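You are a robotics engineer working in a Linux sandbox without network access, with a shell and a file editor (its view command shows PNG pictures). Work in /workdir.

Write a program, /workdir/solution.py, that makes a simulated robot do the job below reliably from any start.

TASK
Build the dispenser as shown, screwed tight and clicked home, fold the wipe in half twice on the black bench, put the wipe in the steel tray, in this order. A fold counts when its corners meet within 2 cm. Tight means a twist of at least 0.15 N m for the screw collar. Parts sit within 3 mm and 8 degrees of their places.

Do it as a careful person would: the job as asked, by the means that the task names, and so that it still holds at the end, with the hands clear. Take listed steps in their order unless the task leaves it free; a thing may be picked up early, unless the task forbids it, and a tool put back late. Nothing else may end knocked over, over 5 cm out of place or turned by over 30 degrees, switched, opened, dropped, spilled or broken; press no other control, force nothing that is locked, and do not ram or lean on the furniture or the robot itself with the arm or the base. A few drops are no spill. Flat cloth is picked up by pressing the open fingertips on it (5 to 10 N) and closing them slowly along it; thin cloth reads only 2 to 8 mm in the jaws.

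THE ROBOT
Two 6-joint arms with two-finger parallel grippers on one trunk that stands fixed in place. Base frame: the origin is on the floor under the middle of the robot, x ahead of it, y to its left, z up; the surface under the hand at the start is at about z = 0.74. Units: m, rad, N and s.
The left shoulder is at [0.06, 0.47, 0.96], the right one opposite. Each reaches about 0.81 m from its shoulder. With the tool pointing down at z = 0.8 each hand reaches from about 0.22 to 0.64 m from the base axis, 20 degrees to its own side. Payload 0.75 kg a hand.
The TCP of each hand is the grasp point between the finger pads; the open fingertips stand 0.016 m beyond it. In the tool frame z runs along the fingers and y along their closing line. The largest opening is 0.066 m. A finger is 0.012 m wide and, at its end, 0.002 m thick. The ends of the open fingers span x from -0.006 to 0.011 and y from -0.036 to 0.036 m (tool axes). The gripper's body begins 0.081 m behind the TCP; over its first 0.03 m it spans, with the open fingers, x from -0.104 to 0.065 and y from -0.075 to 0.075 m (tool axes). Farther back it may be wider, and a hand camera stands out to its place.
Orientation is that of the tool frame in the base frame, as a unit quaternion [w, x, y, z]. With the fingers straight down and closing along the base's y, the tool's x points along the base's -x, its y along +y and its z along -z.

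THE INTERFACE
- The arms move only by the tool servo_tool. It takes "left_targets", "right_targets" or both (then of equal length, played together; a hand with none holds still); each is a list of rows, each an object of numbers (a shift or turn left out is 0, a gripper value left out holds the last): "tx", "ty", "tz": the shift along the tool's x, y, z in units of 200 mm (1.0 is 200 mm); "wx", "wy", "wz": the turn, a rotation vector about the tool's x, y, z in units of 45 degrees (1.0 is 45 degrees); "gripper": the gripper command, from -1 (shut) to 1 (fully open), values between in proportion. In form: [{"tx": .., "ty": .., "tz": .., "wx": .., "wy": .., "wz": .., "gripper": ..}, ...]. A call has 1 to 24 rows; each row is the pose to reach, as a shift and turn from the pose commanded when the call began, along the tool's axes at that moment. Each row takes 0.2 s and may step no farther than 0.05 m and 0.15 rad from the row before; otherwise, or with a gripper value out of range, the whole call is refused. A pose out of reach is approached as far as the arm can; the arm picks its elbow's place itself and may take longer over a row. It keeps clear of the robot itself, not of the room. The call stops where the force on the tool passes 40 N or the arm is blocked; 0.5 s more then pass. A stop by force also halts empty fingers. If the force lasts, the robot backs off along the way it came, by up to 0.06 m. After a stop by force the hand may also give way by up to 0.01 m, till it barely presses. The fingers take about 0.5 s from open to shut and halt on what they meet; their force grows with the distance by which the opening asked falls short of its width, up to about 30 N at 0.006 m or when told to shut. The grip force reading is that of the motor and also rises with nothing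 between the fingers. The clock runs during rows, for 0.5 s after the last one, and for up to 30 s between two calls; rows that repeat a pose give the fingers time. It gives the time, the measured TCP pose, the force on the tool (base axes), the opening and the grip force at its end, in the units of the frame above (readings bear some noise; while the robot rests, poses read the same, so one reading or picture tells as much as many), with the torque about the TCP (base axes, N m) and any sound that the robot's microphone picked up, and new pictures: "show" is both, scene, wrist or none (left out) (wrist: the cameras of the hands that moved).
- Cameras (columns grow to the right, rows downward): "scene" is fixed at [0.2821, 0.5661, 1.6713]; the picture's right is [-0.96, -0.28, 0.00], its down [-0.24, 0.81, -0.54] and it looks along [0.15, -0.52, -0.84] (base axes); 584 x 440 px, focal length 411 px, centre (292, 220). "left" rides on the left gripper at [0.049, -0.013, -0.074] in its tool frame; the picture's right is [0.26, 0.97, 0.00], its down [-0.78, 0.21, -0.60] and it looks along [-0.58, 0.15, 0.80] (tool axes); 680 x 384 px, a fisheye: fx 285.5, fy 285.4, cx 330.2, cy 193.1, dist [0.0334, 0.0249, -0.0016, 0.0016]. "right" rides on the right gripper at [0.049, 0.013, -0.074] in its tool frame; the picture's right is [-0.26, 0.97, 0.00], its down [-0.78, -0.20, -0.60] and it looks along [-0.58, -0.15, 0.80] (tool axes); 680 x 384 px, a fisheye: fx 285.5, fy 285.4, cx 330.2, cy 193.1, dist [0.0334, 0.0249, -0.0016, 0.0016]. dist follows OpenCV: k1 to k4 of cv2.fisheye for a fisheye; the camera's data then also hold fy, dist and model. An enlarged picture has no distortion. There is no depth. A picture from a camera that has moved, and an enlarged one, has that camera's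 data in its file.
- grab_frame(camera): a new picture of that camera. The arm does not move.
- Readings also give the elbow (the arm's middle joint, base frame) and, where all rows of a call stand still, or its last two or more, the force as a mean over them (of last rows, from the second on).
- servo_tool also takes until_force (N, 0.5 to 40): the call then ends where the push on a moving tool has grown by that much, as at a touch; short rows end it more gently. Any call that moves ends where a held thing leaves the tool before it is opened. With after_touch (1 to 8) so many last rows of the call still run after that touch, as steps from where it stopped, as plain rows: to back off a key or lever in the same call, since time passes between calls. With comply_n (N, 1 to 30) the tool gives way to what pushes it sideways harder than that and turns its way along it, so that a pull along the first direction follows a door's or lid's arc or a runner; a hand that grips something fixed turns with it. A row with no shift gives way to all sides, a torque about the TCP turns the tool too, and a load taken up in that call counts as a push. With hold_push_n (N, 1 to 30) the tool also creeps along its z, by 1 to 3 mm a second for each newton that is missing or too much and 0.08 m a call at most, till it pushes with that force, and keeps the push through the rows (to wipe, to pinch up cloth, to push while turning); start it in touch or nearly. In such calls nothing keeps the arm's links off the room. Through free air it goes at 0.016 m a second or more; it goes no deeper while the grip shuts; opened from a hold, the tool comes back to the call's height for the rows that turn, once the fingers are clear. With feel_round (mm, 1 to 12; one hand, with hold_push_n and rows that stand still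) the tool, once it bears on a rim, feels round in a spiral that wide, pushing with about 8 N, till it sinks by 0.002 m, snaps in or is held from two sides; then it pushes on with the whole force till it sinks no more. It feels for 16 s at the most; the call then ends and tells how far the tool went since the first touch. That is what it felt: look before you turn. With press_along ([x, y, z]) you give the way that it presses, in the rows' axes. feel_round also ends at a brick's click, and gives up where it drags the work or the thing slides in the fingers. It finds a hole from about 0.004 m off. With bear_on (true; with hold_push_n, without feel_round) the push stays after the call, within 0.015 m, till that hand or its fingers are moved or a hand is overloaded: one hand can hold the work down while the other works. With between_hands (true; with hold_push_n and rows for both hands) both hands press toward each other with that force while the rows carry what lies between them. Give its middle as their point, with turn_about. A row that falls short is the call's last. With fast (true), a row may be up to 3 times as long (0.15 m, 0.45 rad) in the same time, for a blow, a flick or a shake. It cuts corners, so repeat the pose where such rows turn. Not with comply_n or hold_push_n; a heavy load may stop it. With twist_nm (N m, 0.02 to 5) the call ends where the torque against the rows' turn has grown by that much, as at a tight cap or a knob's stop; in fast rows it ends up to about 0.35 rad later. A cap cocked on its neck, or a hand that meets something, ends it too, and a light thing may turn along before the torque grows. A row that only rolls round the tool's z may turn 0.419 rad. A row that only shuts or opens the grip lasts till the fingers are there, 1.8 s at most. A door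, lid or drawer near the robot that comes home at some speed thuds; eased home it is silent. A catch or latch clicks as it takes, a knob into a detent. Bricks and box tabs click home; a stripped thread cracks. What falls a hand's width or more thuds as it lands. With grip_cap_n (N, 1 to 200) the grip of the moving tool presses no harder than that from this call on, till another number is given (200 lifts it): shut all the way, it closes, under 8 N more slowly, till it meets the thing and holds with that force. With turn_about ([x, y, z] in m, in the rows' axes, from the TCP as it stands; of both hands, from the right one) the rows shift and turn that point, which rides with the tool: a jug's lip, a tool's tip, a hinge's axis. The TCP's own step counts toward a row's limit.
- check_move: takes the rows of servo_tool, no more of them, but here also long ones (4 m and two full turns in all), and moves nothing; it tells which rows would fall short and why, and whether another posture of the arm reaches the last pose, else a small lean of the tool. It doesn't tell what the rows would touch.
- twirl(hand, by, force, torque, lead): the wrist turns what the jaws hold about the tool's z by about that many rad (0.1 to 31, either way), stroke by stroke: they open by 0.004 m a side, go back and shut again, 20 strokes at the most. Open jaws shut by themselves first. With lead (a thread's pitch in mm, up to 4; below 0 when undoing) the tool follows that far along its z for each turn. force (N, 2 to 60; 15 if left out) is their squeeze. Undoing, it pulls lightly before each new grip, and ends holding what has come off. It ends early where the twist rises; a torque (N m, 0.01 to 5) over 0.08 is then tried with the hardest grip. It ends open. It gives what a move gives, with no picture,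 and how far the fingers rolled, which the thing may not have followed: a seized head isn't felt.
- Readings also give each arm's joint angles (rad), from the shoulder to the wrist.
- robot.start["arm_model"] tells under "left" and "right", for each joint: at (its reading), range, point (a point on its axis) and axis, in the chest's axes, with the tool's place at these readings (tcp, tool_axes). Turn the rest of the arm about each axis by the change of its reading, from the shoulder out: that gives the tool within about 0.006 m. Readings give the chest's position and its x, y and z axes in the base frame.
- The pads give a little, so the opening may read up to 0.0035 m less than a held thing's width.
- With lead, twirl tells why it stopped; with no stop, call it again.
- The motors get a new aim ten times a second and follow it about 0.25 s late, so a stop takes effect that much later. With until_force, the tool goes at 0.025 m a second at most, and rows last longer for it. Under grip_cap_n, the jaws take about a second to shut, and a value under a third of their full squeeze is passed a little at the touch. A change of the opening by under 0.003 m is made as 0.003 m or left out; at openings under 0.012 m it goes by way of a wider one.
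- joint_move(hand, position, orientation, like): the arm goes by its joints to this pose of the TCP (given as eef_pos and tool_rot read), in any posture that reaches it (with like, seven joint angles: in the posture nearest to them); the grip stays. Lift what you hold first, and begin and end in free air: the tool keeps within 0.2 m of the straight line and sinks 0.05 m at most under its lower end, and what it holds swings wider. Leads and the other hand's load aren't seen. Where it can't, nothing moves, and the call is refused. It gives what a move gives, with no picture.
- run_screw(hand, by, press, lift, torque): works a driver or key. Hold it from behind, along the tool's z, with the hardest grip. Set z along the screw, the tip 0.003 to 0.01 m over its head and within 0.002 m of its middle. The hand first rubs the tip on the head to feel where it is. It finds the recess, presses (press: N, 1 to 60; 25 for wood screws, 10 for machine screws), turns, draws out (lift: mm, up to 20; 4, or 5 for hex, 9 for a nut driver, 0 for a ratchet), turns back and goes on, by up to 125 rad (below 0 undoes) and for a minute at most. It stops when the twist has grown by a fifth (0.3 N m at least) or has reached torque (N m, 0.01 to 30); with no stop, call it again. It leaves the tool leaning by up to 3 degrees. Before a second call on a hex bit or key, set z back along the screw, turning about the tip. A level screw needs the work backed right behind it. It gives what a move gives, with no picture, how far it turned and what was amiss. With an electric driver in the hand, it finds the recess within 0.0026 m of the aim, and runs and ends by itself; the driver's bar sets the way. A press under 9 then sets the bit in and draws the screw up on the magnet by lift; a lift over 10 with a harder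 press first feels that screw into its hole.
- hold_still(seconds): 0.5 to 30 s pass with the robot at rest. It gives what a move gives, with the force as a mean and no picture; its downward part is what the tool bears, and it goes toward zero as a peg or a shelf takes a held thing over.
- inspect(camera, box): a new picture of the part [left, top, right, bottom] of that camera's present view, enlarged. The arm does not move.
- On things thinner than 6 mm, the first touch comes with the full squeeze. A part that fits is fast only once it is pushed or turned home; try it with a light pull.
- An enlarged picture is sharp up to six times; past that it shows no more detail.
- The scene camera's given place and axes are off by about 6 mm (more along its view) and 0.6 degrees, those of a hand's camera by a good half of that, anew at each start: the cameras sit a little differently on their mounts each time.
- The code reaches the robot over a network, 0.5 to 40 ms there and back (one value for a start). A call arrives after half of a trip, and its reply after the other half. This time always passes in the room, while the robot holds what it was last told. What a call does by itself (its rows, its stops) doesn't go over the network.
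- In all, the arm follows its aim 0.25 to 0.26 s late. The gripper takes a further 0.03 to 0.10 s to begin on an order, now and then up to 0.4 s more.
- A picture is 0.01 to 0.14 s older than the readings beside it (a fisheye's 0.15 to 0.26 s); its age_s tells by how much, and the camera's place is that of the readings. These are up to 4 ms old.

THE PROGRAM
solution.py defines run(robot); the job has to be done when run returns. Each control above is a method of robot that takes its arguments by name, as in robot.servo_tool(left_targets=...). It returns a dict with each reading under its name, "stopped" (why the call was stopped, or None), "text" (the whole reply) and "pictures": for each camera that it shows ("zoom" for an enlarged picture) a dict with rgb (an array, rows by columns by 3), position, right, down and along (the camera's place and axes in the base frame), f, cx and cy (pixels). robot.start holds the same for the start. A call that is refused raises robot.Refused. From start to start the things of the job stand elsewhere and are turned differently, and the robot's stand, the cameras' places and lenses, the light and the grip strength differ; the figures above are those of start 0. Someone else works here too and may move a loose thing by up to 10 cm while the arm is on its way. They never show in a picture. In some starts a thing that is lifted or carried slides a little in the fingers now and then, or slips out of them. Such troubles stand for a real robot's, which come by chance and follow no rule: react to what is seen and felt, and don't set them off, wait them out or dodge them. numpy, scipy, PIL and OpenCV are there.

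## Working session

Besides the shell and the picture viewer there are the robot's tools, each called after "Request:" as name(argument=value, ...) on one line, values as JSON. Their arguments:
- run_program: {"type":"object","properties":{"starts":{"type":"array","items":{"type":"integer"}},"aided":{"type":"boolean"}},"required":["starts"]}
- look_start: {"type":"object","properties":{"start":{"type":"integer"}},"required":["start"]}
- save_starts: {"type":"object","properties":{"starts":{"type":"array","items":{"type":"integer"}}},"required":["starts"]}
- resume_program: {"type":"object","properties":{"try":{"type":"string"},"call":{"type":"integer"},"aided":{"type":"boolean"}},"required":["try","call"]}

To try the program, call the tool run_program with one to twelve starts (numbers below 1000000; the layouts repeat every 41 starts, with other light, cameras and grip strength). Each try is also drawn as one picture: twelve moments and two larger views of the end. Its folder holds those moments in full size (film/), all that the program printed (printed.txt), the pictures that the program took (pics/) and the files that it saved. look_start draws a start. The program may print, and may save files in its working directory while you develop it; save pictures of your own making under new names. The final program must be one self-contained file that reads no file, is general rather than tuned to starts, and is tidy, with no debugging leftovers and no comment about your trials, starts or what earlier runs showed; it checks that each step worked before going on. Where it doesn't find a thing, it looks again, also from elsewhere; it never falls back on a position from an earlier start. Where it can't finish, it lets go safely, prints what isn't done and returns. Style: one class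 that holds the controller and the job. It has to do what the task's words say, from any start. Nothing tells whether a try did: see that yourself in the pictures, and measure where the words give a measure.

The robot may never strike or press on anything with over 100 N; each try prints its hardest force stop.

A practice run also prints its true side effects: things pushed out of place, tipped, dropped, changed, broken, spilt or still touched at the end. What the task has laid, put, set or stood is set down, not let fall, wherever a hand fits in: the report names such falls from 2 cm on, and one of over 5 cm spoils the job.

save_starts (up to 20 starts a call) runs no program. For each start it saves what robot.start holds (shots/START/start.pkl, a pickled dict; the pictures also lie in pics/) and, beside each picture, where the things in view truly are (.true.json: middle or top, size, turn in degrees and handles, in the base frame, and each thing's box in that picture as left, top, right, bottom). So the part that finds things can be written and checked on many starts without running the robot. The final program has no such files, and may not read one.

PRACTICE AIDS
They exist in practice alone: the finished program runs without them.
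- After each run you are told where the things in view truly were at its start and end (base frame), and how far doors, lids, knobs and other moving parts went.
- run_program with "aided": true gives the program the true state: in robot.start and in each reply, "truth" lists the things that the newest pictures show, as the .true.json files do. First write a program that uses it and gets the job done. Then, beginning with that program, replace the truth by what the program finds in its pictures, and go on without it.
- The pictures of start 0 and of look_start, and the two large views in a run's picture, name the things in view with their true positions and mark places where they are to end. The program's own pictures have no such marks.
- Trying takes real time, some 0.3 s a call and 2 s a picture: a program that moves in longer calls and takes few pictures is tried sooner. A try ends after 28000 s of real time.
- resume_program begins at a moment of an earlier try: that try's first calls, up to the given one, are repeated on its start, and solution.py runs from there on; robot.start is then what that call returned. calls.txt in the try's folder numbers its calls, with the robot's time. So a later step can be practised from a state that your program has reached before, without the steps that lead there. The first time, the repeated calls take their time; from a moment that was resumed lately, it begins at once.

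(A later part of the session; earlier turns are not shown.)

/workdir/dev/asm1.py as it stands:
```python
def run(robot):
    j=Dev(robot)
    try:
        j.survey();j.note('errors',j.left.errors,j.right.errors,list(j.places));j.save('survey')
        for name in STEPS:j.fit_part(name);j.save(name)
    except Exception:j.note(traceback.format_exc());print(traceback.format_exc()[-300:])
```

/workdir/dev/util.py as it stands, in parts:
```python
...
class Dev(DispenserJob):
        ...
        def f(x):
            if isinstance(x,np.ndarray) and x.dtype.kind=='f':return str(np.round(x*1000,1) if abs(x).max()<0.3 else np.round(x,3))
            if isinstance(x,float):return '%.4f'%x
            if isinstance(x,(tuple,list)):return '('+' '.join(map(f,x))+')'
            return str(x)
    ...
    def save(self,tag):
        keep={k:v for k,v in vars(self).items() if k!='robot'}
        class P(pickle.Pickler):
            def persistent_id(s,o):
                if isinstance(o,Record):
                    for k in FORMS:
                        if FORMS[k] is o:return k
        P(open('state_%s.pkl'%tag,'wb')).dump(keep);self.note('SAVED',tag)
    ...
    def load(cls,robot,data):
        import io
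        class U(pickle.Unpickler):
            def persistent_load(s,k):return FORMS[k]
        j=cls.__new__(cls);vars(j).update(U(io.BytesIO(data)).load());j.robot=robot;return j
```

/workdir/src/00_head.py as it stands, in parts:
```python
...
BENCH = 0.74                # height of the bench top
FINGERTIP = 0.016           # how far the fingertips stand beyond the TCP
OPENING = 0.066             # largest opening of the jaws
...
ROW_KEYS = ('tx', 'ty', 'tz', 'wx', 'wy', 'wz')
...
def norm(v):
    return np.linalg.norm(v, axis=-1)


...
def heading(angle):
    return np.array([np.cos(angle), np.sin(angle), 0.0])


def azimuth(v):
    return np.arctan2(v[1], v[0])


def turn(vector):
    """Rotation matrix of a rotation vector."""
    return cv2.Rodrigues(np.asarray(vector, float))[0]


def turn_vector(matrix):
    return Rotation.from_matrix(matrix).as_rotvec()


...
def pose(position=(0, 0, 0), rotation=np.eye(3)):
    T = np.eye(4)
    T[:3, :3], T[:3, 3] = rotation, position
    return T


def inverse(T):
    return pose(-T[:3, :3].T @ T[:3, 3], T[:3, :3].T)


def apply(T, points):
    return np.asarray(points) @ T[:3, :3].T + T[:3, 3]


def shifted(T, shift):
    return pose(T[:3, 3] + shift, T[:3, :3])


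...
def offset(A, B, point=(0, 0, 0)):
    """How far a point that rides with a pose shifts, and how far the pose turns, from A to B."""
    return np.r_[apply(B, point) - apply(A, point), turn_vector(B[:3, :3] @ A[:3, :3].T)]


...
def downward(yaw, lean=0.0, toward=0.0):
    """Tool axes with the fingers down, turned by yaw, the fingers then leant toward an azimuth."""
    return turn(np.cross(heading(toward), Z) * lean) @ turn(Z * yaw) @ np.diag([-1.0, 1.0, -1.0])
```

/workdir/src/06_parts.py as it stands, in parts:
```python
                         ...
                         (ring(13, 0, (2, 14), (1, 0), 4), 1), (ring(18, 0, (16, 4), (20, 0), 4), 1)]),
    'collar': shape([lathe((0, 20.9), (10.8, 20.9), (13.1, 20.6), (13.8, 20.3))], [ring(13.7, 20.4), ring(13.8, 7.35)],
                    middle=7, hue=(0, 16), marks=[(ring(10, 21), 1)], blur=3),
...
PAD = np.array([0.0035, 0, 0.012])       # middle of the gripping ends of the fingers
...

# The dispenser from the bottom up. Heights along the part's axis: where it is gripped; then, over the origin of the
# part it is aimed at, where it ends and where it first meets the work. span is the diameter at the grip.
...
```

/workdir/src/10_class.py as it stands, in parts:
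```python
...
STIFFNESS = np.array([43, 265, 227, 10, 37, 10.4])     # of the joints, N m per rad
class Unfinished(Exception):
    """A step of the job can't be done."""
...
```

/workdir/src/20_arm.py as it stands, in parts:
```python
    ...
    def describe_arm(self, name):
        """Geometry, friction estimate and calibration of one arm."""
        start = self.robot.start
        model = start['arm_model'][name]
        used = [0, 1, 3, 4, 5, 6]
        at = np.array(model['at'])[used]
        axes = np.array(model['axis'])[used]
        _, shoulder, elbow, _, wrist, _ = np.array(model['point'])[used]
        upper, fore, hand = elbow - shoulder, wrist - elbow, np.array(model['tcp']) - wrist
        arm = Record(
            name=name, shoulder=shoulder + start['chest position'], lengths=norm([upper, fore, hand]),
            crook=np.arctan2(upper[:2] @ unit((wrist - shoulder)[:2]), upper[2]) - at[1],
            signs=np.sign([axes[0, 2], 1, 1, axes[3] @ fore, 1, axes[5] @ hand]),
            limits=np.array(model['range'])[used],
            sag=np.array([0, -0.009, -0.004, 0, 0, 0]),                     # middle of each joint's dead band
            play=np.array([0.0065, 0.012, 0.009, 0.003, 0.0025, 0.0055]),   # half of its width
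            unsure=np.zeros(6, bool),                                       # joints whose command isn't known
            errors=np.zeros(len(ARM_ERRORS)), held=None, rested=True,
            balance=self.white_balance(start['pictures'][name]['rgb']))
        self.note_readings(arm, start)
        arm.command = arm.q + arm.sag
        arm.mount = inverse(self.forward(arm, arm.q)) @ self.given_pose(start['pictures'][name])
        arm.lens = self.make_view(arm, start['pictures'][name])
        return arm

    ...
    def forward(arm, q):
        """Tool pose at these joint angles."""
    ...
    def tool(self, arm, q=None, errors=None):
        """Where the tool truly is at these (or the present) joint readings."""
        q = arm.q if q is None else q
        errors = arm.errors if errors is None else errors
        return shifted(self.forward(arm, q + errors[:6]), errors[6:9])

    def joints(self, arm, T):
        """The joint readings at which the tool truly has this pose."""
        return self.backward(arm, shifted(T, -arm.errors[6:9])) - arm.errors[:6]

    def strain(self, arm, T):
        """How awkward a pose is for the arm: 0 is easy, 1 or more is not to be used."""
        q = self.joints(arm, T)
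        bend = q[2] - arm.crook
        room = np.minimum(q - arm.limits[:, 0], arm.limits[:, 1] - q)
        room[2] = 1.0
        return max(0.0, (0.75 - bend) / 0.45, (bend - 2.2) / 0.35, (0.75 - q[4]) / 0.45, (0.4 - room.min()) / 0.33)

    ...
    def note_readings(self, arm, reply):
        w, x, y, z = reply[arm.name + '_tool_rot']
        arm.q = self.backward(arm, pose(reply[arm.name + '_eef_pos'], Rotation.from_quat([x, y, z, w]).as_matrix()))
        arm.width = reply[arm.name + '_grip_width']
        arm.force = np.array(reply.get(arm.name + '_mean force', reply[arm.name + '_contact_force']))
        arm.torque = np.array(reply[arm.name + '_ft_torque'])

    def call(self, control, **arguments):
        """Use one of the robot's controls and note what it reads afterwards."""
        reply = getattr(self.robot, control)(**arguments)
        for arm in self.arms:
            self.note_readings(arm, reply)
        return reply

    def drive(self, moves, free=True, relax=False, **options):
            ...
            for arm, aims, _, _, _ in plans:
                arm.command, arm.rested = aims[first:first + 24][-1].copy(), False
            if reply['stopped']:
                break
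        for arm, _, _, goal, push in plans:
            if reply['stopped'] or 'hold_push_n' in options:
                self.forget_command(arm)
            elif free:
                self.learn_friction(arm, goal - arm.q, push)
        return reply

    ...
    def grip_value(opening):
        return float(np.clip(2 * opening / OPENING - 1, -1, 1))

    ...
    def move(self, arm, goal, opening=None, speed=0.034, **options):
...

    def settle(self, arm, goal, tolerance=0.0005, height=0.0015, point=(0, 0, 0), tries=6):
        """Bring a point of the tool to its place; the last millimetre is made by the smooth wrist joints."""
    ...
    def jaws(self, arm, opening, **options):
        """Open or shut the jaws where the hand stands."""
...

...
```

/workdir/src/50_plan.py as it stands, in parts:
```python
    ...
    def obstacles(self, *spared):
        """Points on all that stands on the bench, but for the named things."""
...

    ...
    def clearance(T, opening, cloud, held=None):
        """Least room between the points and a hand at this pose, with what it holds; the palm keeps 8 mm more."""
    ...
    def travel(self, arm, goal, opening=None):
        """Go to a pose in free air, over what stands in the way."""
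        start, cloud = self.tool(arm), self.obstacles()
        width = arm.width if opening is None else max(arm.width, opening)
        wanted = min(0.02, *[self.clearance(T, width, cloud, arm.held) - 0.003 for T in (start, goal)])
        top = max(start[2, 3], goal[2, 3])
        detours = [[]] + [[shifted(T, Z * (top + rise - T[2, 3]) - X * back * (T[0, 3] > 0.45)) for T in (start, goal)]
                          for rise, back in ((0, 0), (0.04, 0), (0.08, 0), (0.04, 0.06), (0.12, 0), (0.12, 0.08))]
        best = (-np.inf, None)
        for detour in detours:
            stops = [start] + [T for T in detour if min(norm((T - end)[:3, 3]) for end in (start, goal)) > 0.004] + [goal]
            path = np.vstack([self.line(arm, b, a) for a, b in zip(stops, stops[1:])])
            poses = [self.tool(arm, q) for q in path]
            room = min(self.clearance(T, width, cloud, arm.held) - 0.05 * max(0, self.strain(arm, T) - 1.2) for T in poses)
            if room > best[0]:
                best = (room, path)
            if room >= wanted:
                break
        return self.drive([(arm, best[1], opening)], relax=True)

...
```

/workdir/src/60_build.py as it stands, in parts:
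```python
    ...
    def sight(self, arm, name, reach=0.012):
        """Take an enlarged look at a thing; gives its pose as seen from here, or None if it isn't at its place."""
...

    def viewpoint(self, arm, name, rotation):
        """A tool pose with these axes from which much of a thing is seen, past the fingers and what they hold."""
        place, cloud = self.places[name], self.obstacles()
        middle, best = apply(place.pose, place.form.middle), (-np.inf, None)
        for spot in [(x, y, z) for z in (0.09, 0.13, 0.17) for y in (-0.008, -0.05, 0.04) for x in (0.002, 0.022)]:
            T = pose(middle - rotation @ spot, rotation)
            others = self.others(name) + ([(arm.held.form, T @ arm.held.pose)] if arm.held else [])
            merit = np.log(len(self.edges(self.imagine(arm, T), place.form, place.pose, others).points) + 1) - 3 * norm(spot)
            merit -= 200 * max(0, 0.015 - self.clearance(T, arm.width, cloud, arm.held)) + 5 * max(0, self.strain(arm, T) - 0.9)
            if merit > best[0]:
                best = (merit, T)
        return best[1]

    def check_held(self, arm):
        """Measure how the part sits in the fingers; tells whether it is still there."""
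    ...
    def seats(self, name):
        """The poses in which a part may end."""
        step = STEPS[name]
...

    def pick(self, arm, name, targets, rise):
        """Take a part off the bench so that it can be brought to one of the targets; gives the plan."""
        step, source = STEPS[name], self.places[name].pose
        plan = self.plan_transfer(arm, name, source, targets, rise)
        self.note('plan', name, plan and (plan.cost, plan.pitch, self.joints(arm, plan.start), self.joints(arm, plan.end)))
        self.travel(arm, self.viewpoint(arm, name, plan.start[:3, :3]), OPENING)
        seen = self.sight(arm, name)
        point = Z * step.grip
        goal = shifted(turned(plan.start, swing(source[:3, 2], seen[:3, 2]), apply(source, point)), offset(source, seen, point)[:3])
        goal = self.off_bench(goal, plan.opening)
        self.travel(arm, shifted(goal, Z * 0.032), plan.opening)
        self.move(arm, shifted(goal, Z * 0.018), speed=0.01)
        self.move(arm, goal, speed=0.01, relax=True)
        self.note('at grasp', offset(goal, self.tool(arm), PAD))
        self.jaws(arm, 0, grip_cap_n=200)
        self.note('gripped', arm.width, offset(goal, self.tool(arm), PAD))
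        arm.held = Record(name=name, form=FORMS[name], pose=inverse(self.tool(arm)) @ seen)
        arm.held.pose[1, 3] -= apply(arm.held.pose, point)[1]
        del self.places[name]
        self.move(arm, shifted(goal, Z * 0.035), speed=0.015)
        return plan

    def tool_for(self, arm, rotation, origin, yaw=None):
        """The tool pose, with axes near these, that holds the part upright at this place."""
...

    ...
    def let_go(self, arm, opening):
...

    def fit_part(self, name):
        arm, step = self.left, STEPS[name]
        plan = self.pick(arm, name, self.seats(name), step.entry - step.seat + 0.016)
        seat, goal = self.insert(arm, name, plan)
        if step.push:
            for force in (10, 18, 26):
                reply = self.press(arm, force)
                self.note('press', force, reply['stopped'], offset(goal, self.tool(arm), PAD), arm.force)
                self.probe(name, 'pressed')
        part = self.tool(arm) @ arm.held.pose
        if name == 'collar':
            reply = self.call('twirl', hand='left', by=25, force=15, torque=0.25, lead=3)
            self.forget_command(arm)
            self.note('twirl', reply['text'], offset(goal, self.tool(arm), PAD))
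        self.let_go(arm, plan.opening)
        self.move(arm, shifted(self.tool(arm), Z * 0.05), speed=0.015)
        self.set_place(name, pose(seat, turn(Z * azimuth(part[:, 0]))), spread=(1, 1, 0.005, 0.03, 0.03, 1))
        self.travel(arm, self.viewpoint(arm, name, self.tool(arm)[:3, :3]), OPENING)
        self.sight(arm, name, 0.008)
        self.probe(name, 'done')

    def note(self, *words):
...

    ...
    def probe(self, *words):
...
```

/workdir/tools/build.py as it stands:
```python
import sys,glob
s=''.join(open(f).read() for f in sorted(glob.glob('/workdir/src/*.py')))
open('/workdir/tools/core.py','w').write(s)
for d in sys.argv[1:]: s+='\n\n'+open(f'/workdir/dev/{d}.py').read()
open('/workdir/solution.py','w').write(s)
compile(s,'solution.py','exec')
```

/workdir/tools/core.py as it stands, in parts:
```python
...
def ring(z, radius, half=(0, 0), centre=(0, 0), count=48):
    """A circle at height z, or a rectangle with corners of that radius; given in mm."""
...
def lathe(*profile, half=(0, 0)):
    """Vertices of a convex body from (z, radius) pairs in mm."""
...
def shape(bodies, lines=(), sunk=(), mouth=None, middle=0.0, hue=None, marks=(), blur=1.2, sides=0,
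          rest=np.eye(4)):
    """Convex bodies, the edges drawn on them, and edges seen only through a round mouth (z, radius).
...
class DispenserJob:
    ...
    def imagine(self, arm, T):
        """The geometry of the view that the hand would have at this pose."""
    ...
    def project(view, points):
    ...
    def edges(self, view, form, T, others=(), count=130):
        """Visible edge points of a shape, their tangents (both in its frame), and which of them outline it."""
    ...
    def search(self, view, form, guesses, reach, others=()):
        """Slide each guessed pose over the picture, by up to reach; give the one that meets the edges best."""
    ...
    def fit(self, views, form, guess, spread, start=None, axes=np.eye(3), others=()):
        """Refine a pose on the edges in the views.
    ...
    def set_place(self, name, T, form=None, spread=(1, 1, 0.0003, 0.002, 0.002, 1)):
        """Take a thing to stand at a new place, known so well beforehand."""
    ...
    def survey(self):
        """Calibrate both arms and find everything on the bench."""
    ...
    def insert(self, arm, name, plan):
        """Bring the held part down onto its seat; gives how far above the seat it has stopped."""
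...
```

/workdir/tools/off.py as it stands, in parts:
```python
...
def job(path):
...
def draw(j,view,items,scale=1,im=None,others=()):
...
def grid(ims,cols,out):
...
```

View /workdir/tmp/a.png

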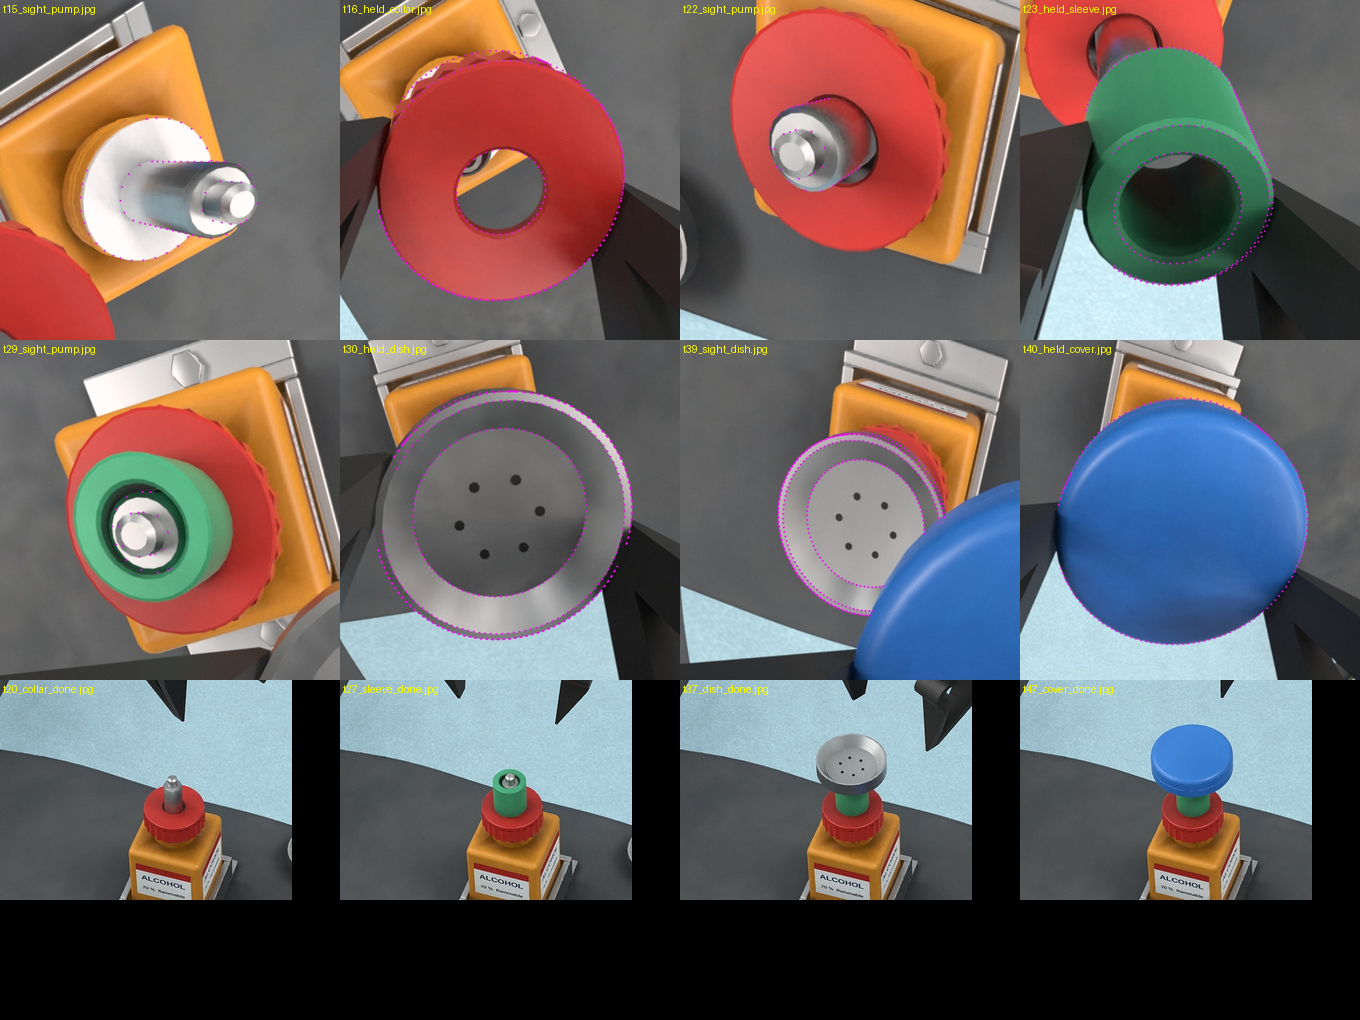

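```bash
cd /workdir && grep -n -B6 -A10 joint_move runs/007_start8/solution.py | cut -c1-220 | tail -40; tail -20 runs/007_start8/printed.txt | cut -c1-200; cat dev/cloth1.py
```

```text
29-            d=np.linalg.solve(Jm.T@Jm+1e-6*np.eye(6),Jm.T@e); q+=d*min(1,0.3/np.abs(d).max())
30-        return q
31-def run(robot):
32-    s=robot.start; log=[];h='left'
33-    K=Kin(s['arm_model']['left'],np.array([0,0,0.96]))
34-    def qr(r): return K.ik(np.array(r['left_eef_pos']),q2R(r['left_tool_rot']),np.array(r['left_joint angles'])[J])
35:    r=robot.joint_move(hand='left',position=[0.45,0.25,0.95],orientation=[0,0,1,0]);print(r['text'][:300])
36-    C=[np.array([0.45,0.25,0.95]),DOWN];S=dict(q=qr(r));S['qc']=K.ik(*C,S['q']);print((S['qc']-S['q'])*1000)
37-    def path(qs,tag,**kw):
38-        rows=[]
39-        for q in qs:
40-            p,R=K.fk(q);rows.append(dict(zip(('tx','ty','tz','wx','wy','wz'),map(float,np.r_[C[1].T@(p-C[0])/0.2,lg(C[1].T@R)/(np.pi/4)]))))
41-        r=robot.servo_tool(left_targets=rows,**kw);C[:]=p,R;q0=S['q'];S['q']=qr(r);S['qc']=qs[-1]
42-        log.append(dict(tag=tag,qs=np.array(qs),q0=q0,q=S['q'],r=r));return r
43-    def hold(t):
44-        r=robot.hold_still(seconds=t);q0=S['q'];S['q']=qr(r);log.append(dict(tag='hold',qs=np.array([S['qc']]),q0=q0,q=S['q'],r=r))
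45-    rng=np.random.default_rng(1);q00=S['qc'].copy()
   B [ 0.5  0.3 -0.4] [-0.7  0.9 -0.4] [-1.6  1.4 -1.3] [-1.7  2.1 -7.1] [-0.9 -0.8 -3.2] [-0.7 -1.1 -2.8]
   B [-1.2  0.9 -2.9] [-0.4 -0.2  0.3] [-1.5  0.7 -0.8] [-2.   1.  -7.5] [ 0.1  0.7 -5.7] [ 0.4  0.7 -5.2]
long [-1.  1. -1.  1.  1.  1.] [ -4.6  -8.3 -15.6   3.6   1.    7.3] [ -4.4  -8.9 -14.4   3.7   0.3   7.4] 
   A [-2.3  1.  -7.9] [-0.5  0.4 -7.4] [-1.2  0.8 -7.2] [-1.   0.5 -7.4] [-1.3  0.7 -7.6] [-2.3  1.3 -7.2]
   A [-1.4  2.1 -8.7] [-1.4  0.3 -7.7] [-0.8  1.  -7.1] [-2.   0.8 -7. ] [-1.1  0.  -6.7] [-1.3  0.2 -6.8]
long [ 1. -1. -1. -1. -1.  1.] [  8.2 -31.9 -13.   -7.8  -9.1   6.8] [  7.8 -31.1 -12.7  -7.5  -7.2   6.1] 
   B [-0.5  1.  -6.5] [-0.7 -0.3 -6. ] [ 0.6 -0.4 -2.6] [ 0.5 -0.4  1.7] [ -2.    1.  -10.7] [ -2.    1.2 -11.2]
   B [ -1.6   2.3 -10.8] [-2.1  1.5 -3.9] [ 0.2 -0.3  1.6] [-1.4  1.1 -8.8] [-3.3  0.4 -8.7] [-3.2  0.2 -8.2]
long [-1.  1.  1.  1.  1. -1.] [-5.7 -5.6  0.1  2.5  3.5 -5.4] [-6.4 -5.8 -0.9  4.3  3.8 -6.7] 
   A [-0.8  0.2 -1.9] [-0.4  1.1 -2.5] [-2.   1.4 -2.4] [-1.3  0.6 -2.2] [-1.5  1.3 -2.3] [-1.5  1.3 -2.5]
   A [-3.1  1.8 -5.9] [-1.4  0.7 -3.4] [-1.   0.7 -3.7] [-2.2  1.3 -3.5] [-2.1  0.7 -3.6] [-2.2  0.8 -3.6]
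long [ 1. -1.  1.  1.  1.  1.] [  6.2 -27.8  -3.2   3.9   0.3   2. ] [  5.9 -27.1  -3.7   3.8   0.1   1.7] 
   B [-2.1  1.7 -1.3] [-3.5  2.5 -6. ] [-0.7  0.2 -2.7] [-1.4  1.5 -3.5] [-0.6  2.1 -1.7] [-0.5  1.9 -1.4]
   B [-2.4  1.5 -2.1] [-2.7  3.1 -5.6] [-0.3  0.5 -3.5] [-1.1  2.5 -3.2] [-2.2  1.2 -2.2] [-2.   0.9 -1.8]
long [-1.  1. -1.  1. -1. -1.] [ -5.6  -8.  -17.6   0.7  -2.3  -7.8] [ -4.5  -8.3 -17.   -1.3  -2.1  -8.2] 
   A [-3.3  1.7 -7.7] [-2.8  1.6 -6.3] [-1.1  0.6 -5.8] [-1.   0.4 -4.3] [-1.1  0.3 -5.2] [-1.1  0.4 -5.7]
   A [-3.7  1.6 -8. ] [-1.9  1.4 -5.3] [-1.4  1.2 -4.9] [-0.5  0.7 -4.9] [-0.8  0.8 -4.8] [-1.3  1.4 -5. ]
long [-1.  1. -1.  1.  1.  1.] [ -5.7  -6.2 -18.    2.7   1.7   4.7] [ -5.5  -6.7 -16.9   2.8   1.    4.6] 
   B [ 0.5  0.4 -0.5] [ 0.1 -0.   0.3] [-3.1  0.6 -4.5] [-3.8  1.5 -3.3] [1.1 0.4 1. ] [1.3 0.2 1.1]
   B [-0.9  1.8 -3.5] [ 0.5 -0.  -1.4] [-1.9  0.9 -4.5] [-1.7  1.6 -2.1] [ 0.1  1.8 -5.7] [ 0.5  1.5 -5.8]
np.set_printoptions(precision=4,suppress=True,linewidth=200)
def run(robot):
    j=DispenserJob(robot);L,R=j.arms;n=[0]
    sc=robot.start['pictures']['scene'];C=j.given_pose(sc)
    def snap(tag,c=(0.46,-0.08,0.78),size=0.25):
        d=apply(inverse(C),c);u=sc['cx']+sc['f']*d[0]/d[2];v=sc['cy']+sc['f']*d[1]/d[2];h=size/d[2]*sc['f']
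        r=robot.inspect(camera='scene',box=[float(x) for x in(max(0,u-h),max(0,v-h),min(584,u+h),min(440,v+h))])
        cv2.imwrite('s%02d_%s.png'%(n[0],tag),r['pictures']['zoom']['rgb'][...,::-1]);n[0]+=1
        w=[t for t in r.get('truth',[]) if t['name']=='wipe'];print(tag,w and {k:w[0][k] for k in w[0] if k not in('name','corners')});return w and w[0]
    j.drive([(L,j.line(L,pose([0.45,0.25,0.93],downward(0)),rows=8),None),(R,j.line(R,pose([0.45,-0.25,0.93],downward(0)),rows=8),None)])
    rng=np.random.default_rng(0)
    for i in range(8):
        g=pose([0.45,0.25,0.93]+rng.normal(0,0.012,3),downward(0));o=[]
        for k in range(5):
            m=j.settle(L,g,tries=1,tolerance=0.0003);o.append(np.round(m*1000,1))
            if norm(m[:2])<0.0003 and abs(m[2])<0.0015:break
        print(*o,'|',np.round(L.sag*1000),np.round(L.play*1000))
    w=[t for t in robot.start['truth'] if t['name']=='wipe'][0];nl,nr,fr,fl=np.array(w['own_corners'])
    def at(arm,p,yaw,lean):
        Rm=downward(yaw,lean,azimuth(p-arm.shoulder));return pose(p-Rm[:,2]*FINGERTIP,Rm)
    def pinch(arm,T):
        j.move(arm,shifted(T,Z*0.05),opening=0.05);j.move(arm,shifted(T,Z*0.012))
        r=j.move(arm,shifted(T,-Z*0.02),speed=0.004,until_force=5,free=False);print('touch',r['stopped'],r['text'][-200:],apply(j.tool(arm),Z*FINGERTIP),arm.force)
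        pa=(j.tool(arm)[:3,:3].T@-Z).tolist()
        rows=[{'gripper':j.grip_value(o)} for o in np.r_[0.05,0.05,0.05,0.05,np.linspace(0.05,0,11)[1:],0,0]]
        try:r=j.call('servo_tool',**{arm.name+'_targets':rows},hold_push_n=7,press_along=pa)
        except robot.Refused as e:
            print(e);r=j.call('servo_tool',**{arm.name+'_targets':rows},hold_push_n=7)
        j.forget_command(arm)
        print('pinch',r['stopped'],r['text'][-200:],apply(j.tool(arm),Z*FINGERTIP),arm.force,arm.width)
        j.move(arm,shifted(T,Z*0.015));print(arm.width,apply(j.tool(arm),Z*FINGERTIP))
    ex=unit(fl-nl);ey=unit(nl-nr)
    a={'left':fl-ex*0.025-ey*0.025,'right':fr-ex*0.025+ey*0.025};b={'left':nl+ex*0.025-ey*0.025,'right':nr+ex*0.025+ey*0.025}
    T0={}
    for arm in j.arms:
        p=a[arm.name];T0[arm.name]=at(arm,p,azimuth(p-arm.shoulder),0.45 if arm is L else 0.25);print(j.strain(arm,T0[arm.name]));pinch(arm,T0[arm.name])
    snap('pinched')
    for s0,s1 in((0.03,0.3),(0.3,0.6),(0.6,0.97)):
        j.drive([(arm,np.array([j.joints(arm,shifted(T0[arm.name],(b[arm.name]-a[arm.name])*(1-np.cos(np.pi*s))/2+Z*0.115*np.sin(np.pi*s))) for s in np.linspace(s0,s1,12)]),None) for arm in j.arms]);snap('arc')
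    for arm in j.arms:j.jaws(arm,0.03)
    snap('open')
    j.drive([(arm,j.line(arm,shifted(j.tool(arm),Z*0.08),rows=6),None) for arm in j.arms])
    j.drive([(L,j.line(L,pose([0.4,0.55,0.93],downward(0)),rows=16),None),(R,j.line(R,pose([0.4,-0.35,0.93],downward(0)),rows=16),None)])
    w=snap('fold1',(0.4,-0.03,0.74),0.18)
    p=nl+ex*0.075-ey*0.025;q=nr+ex*0.075+ey*0.025
    j.move(R,shifted(at(R,p,np.pi/2,0.45),Z*0.1));T=at(R,p,azimuth(p-R.shoulder),0.45);pinch(R,T);snap('pinch2')
    for s0,s1 in((0.03,0.3),(0.3,0.6),(0.6,0.97)):
        j.drive([(R,np.array([j.joints(R,shifted(T,(q-p)*(1-np.cos(np.pi*s))/2+Z*0.115*np.sin(np.pi*s))) for s in np.linspace(s0,s1,12)]),None)]);snap('arc',(0.4,-0.03,0.78),0.18)
    j.jaws(R,0.03);j.move(R,shifted(j.tool(R),Z*0.08));j.move(R,pose([0.4,-0.35,0.93],downward(0)));w=snap('fold2',(0.38,-0.1,0.74),0.12)
    p=nr+ex*0.075+ey*0.03;T=at(R,p,np.pi/2,0.0);j.move(R,shifted(T,Z*0.1));pinch(R,T);j.move(R,shifted(T,Z*0.17),speed=0.015);snap('lift',(0.38,-0.15,0.8),0.15)
    j.move(R,pose([0.46,-0.27,0.92],T[:3,:3]),speed=0.015);j.move(R,pose([0.46,-0.28,0.87],T[:3,:3]),speed=0.015);snap('over',(0.45,-0.3,0.8),0.15)
    j.move(R,pose([0.46,-0.385,0.775],T[:3,:3]),speed=0.01);snap('down',(0.45,-0.3,0.8),0.15)
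    j.jaws(R,0.04);j.move(R,shifted(j.tool(R),Z*0.1));j.move(R,pose([0.3,-0.55,0.93],downward(0)));snap('end',(0.46,-0.33,0.75),0.14)
```

```bash
cd /workdir && cat > tmp/st1.py <<'EOF'
import sys; sys.path.insert(0,'/workdir/tools')
from off import *
def tview(d,n):
    s=d.split('start')[-1];j=job(f'/workdir/runs/010_start{s}/start.pkl');t=pickle.load(open(f'/workdir/runs/{d}/t{n:02d}.pkl','rb'))
    v=Record(**t['view']);del v.smooth;v.arm=getattr(j,v.arm);v.arm.errors=t['errors'];v.rgb=cv2.imdecode(v.rgb,1).astype(np.float32);return j,v,t
if __name__=='__main__':
  ims=[]
  def mk(p):return shape([lathe((p[0],p[1]),(p[2],p[3])),lathe((p[2],p[4]),(p[5],p[4]),(40.5,p[6]))],[ring(40.5,p[6]),ring(p[2],p[3])],middle=35)
  form=mk([33,6.2,33.7,5.5,3.3,39.8,2.6])
  for d,n in(('011_start11',15),('011_start11',22),('011_start11',29),('011_start10',15),('011_start10',22),('011_start12',22),('011_start19',22),('011_start19',15)):
    j,v,t=tview(d,n);g=t['guess'];st=j.search(v,form,[g],0.007);f=j.fit([v],form,g,(.01,.01,.0005,.01,.01,.01),st);print(f.support,f.count,offset(g,f.pose,form.middle)*1000)
    im=draw(j,v,[(form,f.pose)],2);c=(j.project(v,apply(f.pose,form.middle))*2).astype(int);ims.append(im[max(0,c[1]-200):c[1]+200,max(0,c[0]-190):c[0]+190])
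  grid(ims,4,'/workdir/tmp/a.png')
EOF
export OMP_NUM_THREADS=1 OPENBLAS_NUM_THREADS=1; python tmp/st1.py
```

```text
0.7636887608069164 347 [ 0.618   0.9226 -0.7698 -1.9664  0.5247 -0.1766]
0.7932816537467701 387 [-2.7578  1.5696 -0.5877  5.7993 -4.9893 -0.0848]
0.6795865633074936 387 [ 0.1265  0.1894 -0.9221 -3.0202 -6.871   0.2467]
0.7360703812316716 341 [-0.0332  0.0788 -0.9451  1.3768  2.9495 -0.2143]
0.8050139275766016 359 [-3.1119  1.5713 -0.8741 -4.4836  1.4707 -0.2318]
0.684971098265896 346 [ 1.2713  0.8302 -0.209  -0.411  -2.4141 -0.0373]
0.8191489361702128 376 [-0.5345  1.5381 -1.1825 -5.9879 13.8581 -0.5476]
0.8038147138964578 367 [-1.4897 -0.4596 -0.5375  2.8361 -0.2567  0.0211]
```

View /workdir/tmp/a.png

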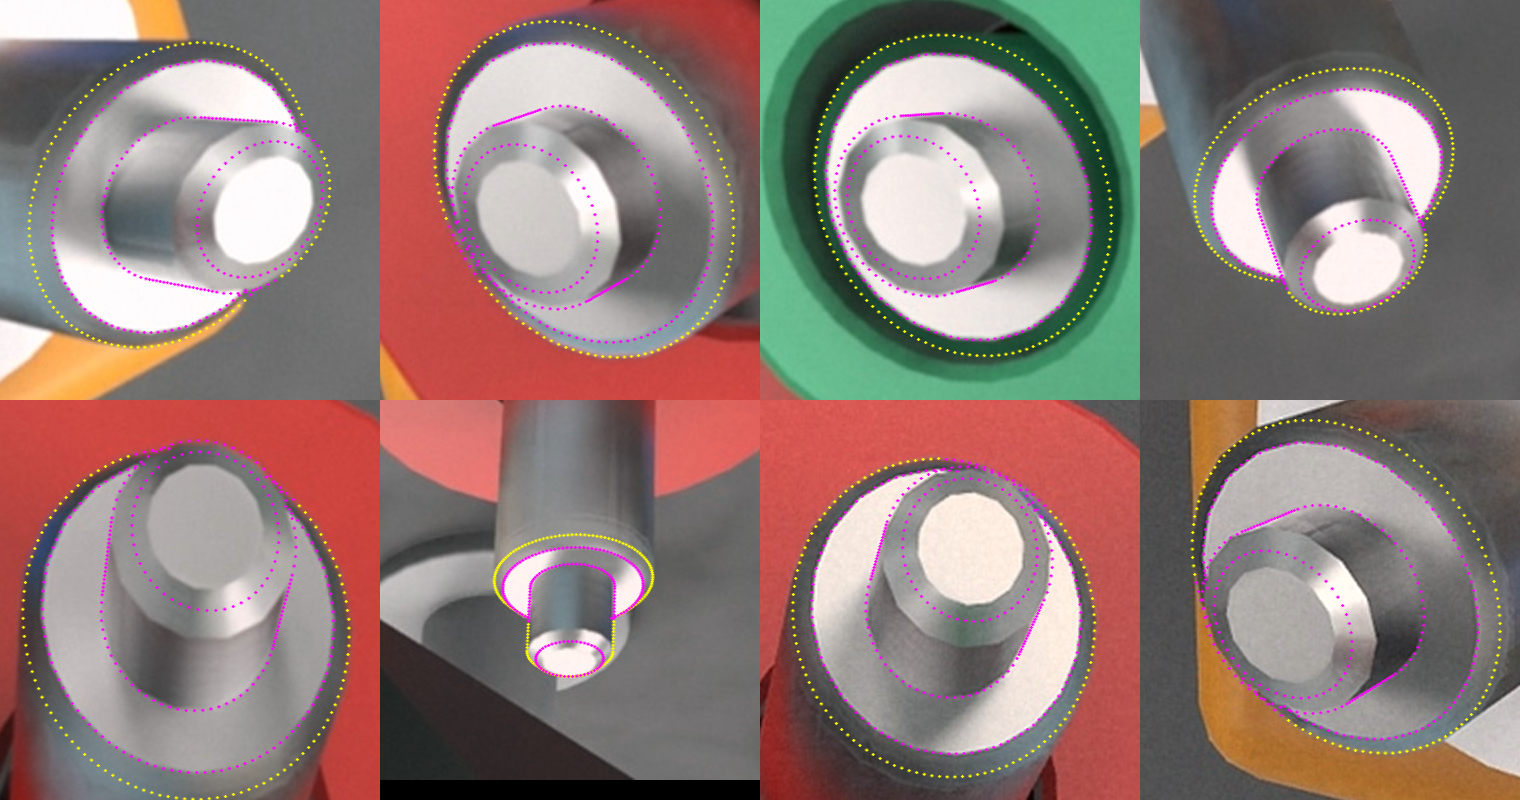

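```bash
cd /workdir && python - <<'EOF'
import re
def sub(f,a,b):
    s=open(f).read();assert s.count(a)==1,(f,a,s.count(a));open(f,'w').write(s.replace(a,b))
open('tools/ed.py','w').write('''def sub(f,a,b):
    f='/workdir/'+f;s=open(f).read();assert s.count(a)==1,(f,a,s.count(a));open(f,'w').write(s.replace(a,b))
def method(f,name,text):
    """replace a whole method (or delete it if text is empty)"""
    import re
    f='/workdir/'+f;s=open(f).read()
    m=re.search(r'(    @staticmethod\\n)?    def %s\\(.*?(?=\\n    def |\\n    @|\\n    # -----|\\Z)'%name,s,re.S);assert m,name
    t=text.strip('\\n')
    open(f,'w').write(s[:m.start()]+t+'\\n'+s[m.end():] if t else s[:m.start()-1]+s[m.end():])
''')
import sys;sys.path.insert(0,'tools')
from ed import *
sub('src/06_parts.py',"    'collar': shape(","""    'stem': shape([lathe((33.7, 3.2), (39.3, 3.2), (40.5, 2))], [ring(40.5, 2), ring(39.3, 3.2), ring(33.7, 5.45)],
                  middle=36),
    'collar': shape(""")
s=open('src/06_parts.py').read();s=s[:s.index('# The dispenser from the bottom up')]+'''# The dispenser from the bottom up. A part is gripped at the height grip on its axis, where its diameter is span.
# It is aimed at onto and ends seat above that one's origin. So far above the seat it clears the work (clear) and
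# may catch on an edge (rim).
STEPS = {
    'bottle': Record(grip=0.078, span=0.029, onto='nest', seat=0.004, clear=0.0175, rim=0.0175),
    'pump': Record(grip=0.019, span=0.012, onto='bottle', seat=0.086, clear=0.0725, rim=0.0725),
    'collar': Record(grip=0.007, span=0.040, onto='stem', seat=-0.003, clear=0.0435, rim=0.025),
    'sleeve': Record(grip=0.014, span=0.021, onto='stem', seat=0.004, clear=0.0365, rim=0.0297),
    'dish': Record(grip=0.014, span=0.046, onto='stem', seat=0.0337, clear=0.0068, rim=0.0068),
    'cover': Record(grip=0.007, span=0.053, onto='dish', seat=0.0137, clear=0.0063, rim=0.0063),
}

''';open('src/06_parts.py','w').write(s)
A='src/20_arm.py'
sub(A,"""            unsure=np.zeros(6, bool),                                       # joints whose command isn't known
""","""            unsure=False,                                                   # the robot has changed its own aim
""")
sub(A,"        arm.width = reply","        arm.posture = list(reply[arm.name + '_joint angles'])\n        arm.width = reply")
method(A,'drive','''
    def drive(self, moves, free=True, relax=False, steady=False, **options):
        """Play joint paths of equal length, given as (arm, joint rows, openings or None).

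        Each joint is aimed past its target by its dead band; with steady, the way of the whole path counts for
        that. In free air what is left over teaches the band. With relax the aim ends in the middle of the band,
        where the joint doesn't creep.
        """
        plans, pushes = [], []
        for arm, path, openings in moves:
            way = np.vstack([arm.q, path])
            index, span = np.arange(1, len(way)), len(way) if steady else 2
            ahead = way[np.minimum(index + span, len(path))] - way[np.maximum(index - span - 1, 0)]
            push = np.clip(ahead / 0.0015, -1, 1) ** 3
            aims = way[1:] + arm.sag + arm.play * push
            plans.append((arm, np.vstack([aims, aims[-1], way[-1] + arm.sag]) if relax else aims, openings))
            pushes.append(push[-1])
        reply = self.play(plans, **options)
        for (arm, path, _), push in zip(moves, pushes):
            if free and not arm.unsure:
                miss = np.clip(path[-1] - arm.q, -0.015, 0.015) * (np.abs(push) > 0.9)
                arm.sag += 0.5 * miss
                arm.play = np.clip(arm.play + 0.12 * miss * push, 0.001, 0.02)
        return reply

    def play(self, plans, **options):
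        """Send the motors these aims, given as (arm, joint rows, openings or None), leading in to the first."""
        jumps = [offset(self.forward(arm, arm.command), self.forward(arm, aims[0])) for arm, aims, _ in plans]
        lead = np.linspace(0, 1, int(max(max(norm(j[:3]) / 0.04, norm(j[3:]) / 0.13) for j in jumps)) + 2)[1:-1, None]
        plans = [(arm, np.vstack([arm.command + lead * (aims[0] - arm.command), aims]), openings)
                 for arm, aims, openings in plans]
        for first in range(0, len(plans[0][1]), 24):
            targets = {}
            for arm, aims, openings in plans:
                origin = inverse(self.forward(arm, arm.command))
                rows = targets[arm.name + '_targets'] = []
                for i, aim in enumerate(aims[first:first + 24], first):
                    step = origin @ self.forward(arm, aim)
                    values = np.r_[step[:3, 3] / 0.2, turn_vector(step[:3, :3]) / (np.pi / 4)]
                    rows.append(dict(zip(ROW_KEYS, values.tolist())))
                    if openings is not None:
                        rows[-1]['gripper'] = self.grip_value(np.take(openings, i, mode='clip'))
            reply = self.call('servo_tool', **targets, **options)
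            for arm, aims, _ in plans:
                arm.command, arm.rested = aims[first:first + 24][-1].copy(), False
                if reply['stopped'] or 'hold_push_n' in options or 'out of reach' in reply['text']:
                    arm.command, arm.unsure = arm.q + arm.sag, True
            if reply['stopped']:
                break
        return reply
''')
method(A,'forget_command','''
    def anchor(self, arm):
        """In free air, give the motors an aim that is known again."""
        if arm.unsure:
            aim = arm.q + arm.sag
            T = self.forward(arm, aim)
            x, y, z, w = Rotation.from_matrix(T[:3, :3]).as_quat().tolist()
            self.call('joint_move', hand=arm.name, position=T[:3, 3].tolist(), orientation=[w, x, y, z], like=arm.posture)
            self.note('anchor', aim - arm.sag - arm.q)  # dev
            arm.command, arm.unsure, arm.rested = aim, False, False
''')
method(A,'learn_friction','')
method(A,'press','''
    def loading(self, arm, point=PAD):
        """How far each joint has to be aimed ahead for each newton that the tool bears straight down with."""
        here = self.tool(arm)
        return np.array([offset(here, self.tool(arm, arm.q - nudge), point)[2] for nudge in 1e-4 * np.eye(6)]) * 1e4 / STIFFNESS

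    def press(self, arm, force, point=PAD):
        """Bear straight down on what the tool touches."""
        loads = np.r_[np.linspace(0, force, int(force / 3) + 2)[1:], force]
        return self.drive([(arm, arm.q + np.outer(loads, self.loading(arm, point)), None)], free=False, steady=True)
''')
sub('src/50_plan.py',"        start, cloud = self.tool(arm), self.obstacles()\n","        self.anchor(arm)\n        start, cloud = self.tool(arm), self.obstacles()\n")
B='src/60_build.py'
method(B,'viewpoint','''
    def viewpoint(self, arm, name, poses):
        """The tool pose from which most of a thing is seen from near by, past the fingers and what they hold."""
        place, cloud = self.places[name], self.obstacles()

        def merit(T):
            others = self.others(name) + ([(arm.held.form, T @ arm.held.pose)] if arm.held else [])
            count = min(len(self.edges(self.imagine(arm, shifted(T, 0.004 * heading(side))), place.form, place.pose,
                                       others, count=40).points) for side in (0, 2.1, 4.2))
            return (np.log(count + 1) - 3 * norm(apply(place.pose, place.form.middle) - T[:3, 3])
                    - 200 * max(0, 0.010 - self.clearance(T, arm.width, cloud, arm.held))
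                    - 5 * max(0, self.strain(arm, T) - 0.9))

        return max(poses, key=merit)

    def visit(self, arm, name, rotation, reach=0.012):
        """Go and look at a thing with the tool's axes as given."""
        place = self.places[name]
        spots = [(x, y, z) for z in (0.07, 0.10, 0.14) for y in (-0.008, -0.04) for x in (0.002, 0.022)]
        poses = [pose(apply(place.pose, place.form.middle) - rotation @ spot, rotation) for spot in spots]
        self.travel(arm, self.viewpoint(arm, name, poses), OPENING)
        return self.sight(arm, name, reach)
''')
sub(B,"""        self.travel(arm, self.viewpoint(arm, name, plan.start[:3, :3]), OPENING)
        seen = self.sight(arm, name)
""","""        seen = self.visit(arm, name, plan.start[:3, :3])
""")
method(B,'insert','''
    def line_up(self, arm, rotation):
        """Look at the work and at the held part from close by; gives the tool pose that seats the part."""
        name = arm.held.name
        step = STEPS[name]
        base = self.places[step.onto].pose
        yaw = azimuth(base[:, 0]) if name == 'bottle' else None
        above = self.tool_for(arm, rotation, base[:3, 3] + Z * (step.seat + step.clear + 0.014), yaw)
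        asides = [Z * 0] + [far * heading(side) for far in (0.018, 0.032, 0.05) for side in np.arange(8) * np.pi / 4]
        self.travel(arm, self.viewpoint(arm, step.onto, [shifted(above, aside) for aside in asides]))
        base = self.sight(arm, step.onto, 0.008)
        self.check_held(arm)
        top = apply(base, Z * self.places[step.onto].form.corners[:, 2].max())
        return self.tool_for(arm, rotation, np.r_[top[:2], base[2, 3] + step.seat], yaw)

    def lower(self, arm, goal, heights):
        """Sink through these heights over a pose; gives the height reached, or that at which the hand is held up."""
        for height in heights:
            self.move(arm, shifted(goal, Z * height), speed=0.004, free=False, steady=True)
            reached = offset(goal, self.tool(arm), PAD)[2]
            self.note('lower', height, offset(goal, self.tool(arm), PAD), arm.force)  # dev
            if reached > height + 0.004:
                break
        return reached

    def insert(self, arm, rotation):
        """Bring the held part down onto its seat, lifting it and lining it up anew if it catches."""
        name = arm.held.name
        step = STEPS[name]
        for attempt in range(4):
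            goal = self.line_up(arm, rotation)
            above = shifted(goal, Z * (step.clear + 0.012))
            nose = apply(arm.held.pose, Z * arm.held.form.corners[:, 2].min())
            self.travel(arm, above)
            self.move(arm, shifted(goal, Z * (step.rim + 0.0035)), speed=0.008, relax=True)
            miss = self.settle(arm, shifted(goal, Z * (step.rim + 0.0035)), point=nose)
            self.note('settled', miss)  # dev
            self.probe(name, 'over')  # dev
            heights = [height for height in (step.rim - 0.007, 0.02, 0.008) if 0.003 < height <= step.rim - 0.007]
            reached = self.lower(arm, goal, heights + [-0.002])
            self.probe(name, 'down')  # dev
            if reached < 0.005:
                return goal
            self.move(arm, above, speed=0.008, free=False)
        raise Unfinished(f'the {name} would not go on')

    def screw(self, arm):
        """Run the collar down stroke by stroke with a light grip."""
        for stroke in range(5):
            place = self.places['collar']
            yaw = azimuth(place.pose[:3, 3] - arm.shoulder) + 2.8
            seen = self.visit(arm, 'collar', downward(yaw))
            goal = pose(seen[:3, 3] + Z * (FINGERTIP + 0.001), downward(yaw))
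            self.travel(arm, shifted(goal, Z * 0.03), 0.058)
            self.move(arm, goal, speed=0.01, relax=True)
            self.note('settled', self.settle(arm, goal, 0.0008, point=Z * 0.012))  # dev
            self.jaws(arm, 0, grip_cap_n=12)
            self.note('gripped', arm.width, arm.q, arm.torque)  # dev
            start, load = arm.q.copy(), 2 * self.loading(arm, Z * 0.012)
            lead = self.joints(arm, shifted(self.tool(arm), -Z * 0.003)) - start
            for part in range(4):
                shares = (part + np.arange(1, 12) / 11) / 4
                path = start + arm.sag + arm.play * np.clip(lead / 0.0015, -1, 1) ** 3 + load + np.outer(shares, lead + [0, 0, 0, 0, 0, 5.6])
                reply = self.play([(arm, path, None)], twist_nm=0.15)
                self.note('turn', reply['stopped'], arm.q[5], offset(goal, self.tool(arm), Z * 0.012)[:3], arm.force, arm.torque * 10)  # dev
                self.probe('collar', 'turn')  # dev
                if reply['stopped']:
                    break
            if reply['stopped']:
                self.jaws(arm, 0, grip_cap_n=200)
                for i in range(self.hard):
                    self.call('servo_tool', left_targets=[dict(wz=0.03 / (np.pi / 4))] * 3)
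                    self.note('tighten', arm.q[5], arm.force, arm.torque * 10)  # dev
                self.probe('collar', 'tight')  # dev
            self.jaws(arm, 0.058)
            self.set_place('collar', pose(apply(self.tool(arm), Z * (FINGERTIP + 0.001))), spread=(1, 1, 0.005, 0.03, 0.03, 1))
            self.move(arm, shifted(self.tool(arm), Z * 0.03), speed=0.015, free=False)
            if reply['stopped']:
                break
''')
method(B,'fit_part','''
    def fit_part(self, name):
        arm, step = self.left, STEPS[name]
        plan = self.pick(arm, name, self.seats(name), step.clear + 0.016)
        goal = self.insert(arm, plan.end[:3, :3])
        if name in ('dish', 'cover'):
            for force in (12, 20, 28):
                reply = self.press(arm, force, arm.held.pose[:3, 3])
                self.note('press', force, reply['stopped'], offset(goal, self.tool(arm), PAD), arm.force)  # dev
                self.probe(name, 'pressed')  # dev
                if reply.get('heard'):
                    break
        part = goal @ arm.held.pose
        self.let_go(arm, plan.opening)
        self.move(arm, shifted(self.tool(arm), Z * 0.04), speed=0.015, free=False)
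        self.set_place(name, pose(part[:3, 3], turn(Z * azimuth(part[:, 0]))), spread=(1, 1, 0.005, 0.03, 0.03, 1))
        self.visit(arm, name, self.tool(arm)[:3, :3], 0.008)
        if name == 'pump':
            self.set_place('stem', pose([*self.places['pump'].pose[:2, 3], BENCH + 0.09]), spread=(1, 1, 0.0003, 0.01, 0.01, 1))
        self.probe(name, 'done')  # dev
''')
open('dev/asm1.py','w').write('''def run(robot):
    j=Dev(robot);j.hard=8
    try:
        j.survey();j.note('errors',j.left.errors,j.right.errors);j.save('survey')
        for name in STEPS:
            j.snaps=name not in('bottle','pump')
            j.fit_part(name);j.save(name)
            if name=='collar':j.screw(j.left);j.visit(j.left,'collar',downward(0));j.probe('collar','screwed');j.save('screw')
    except Exception:j.note(traceback.format_exc());print(traceback.format_exc()[-300:])
''')
EOF
python tools/build.py util asm1 && python - <<'EOF'
import pickle
st=pickle.load(open('/workdir/runs/010_start11/start.pkl','rb'));print(list(st.keys()));print(st['arm_model']['left']['range'])
EOF
```

```text
['stopped', 'text', 'clock', 'left_eef_pos', 'left_tool_rot', 'left_contact_force', 'left_ft_torque', 'left_grip_width', 'left_gripper_force', 'left_joint angles', 'left_elbow', 'right_eef_pos', 'right_tool_rot', 'right_contact_force', 'right_ft_torque', 'right_grip_width', 'right_gripper_force', 'right_joint angles', 'right_elbow', 'chest position', 'chest axes', 'truth', 'pictures', 'arm_model']
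[[-3.05433, 3.05433], [-1.81514, 1.22173], [0.0, 0.0], [0.03491, 3.10669], [-3.05433, 3.05433], [-1.8326, 2.19911], [-3.05433, 3.05433]]
```

```bash
cd /workdir && python - <<'EOF'
import sys;sys.path.insert(0,'tools')
from ed import *
B='src/60_build.py'
sub(B,"+ 2.8\n","+ 2.7\n");sub(B,"0, 5.6]","0, 5.5]")
sub(B,"pose([*self.places['pump'].pose[:2, 3]","pose([*self.places.pop('pump').pose[:2, 3]")
EOF
python tools/build.py util asm1
```

```text
(no output)
```

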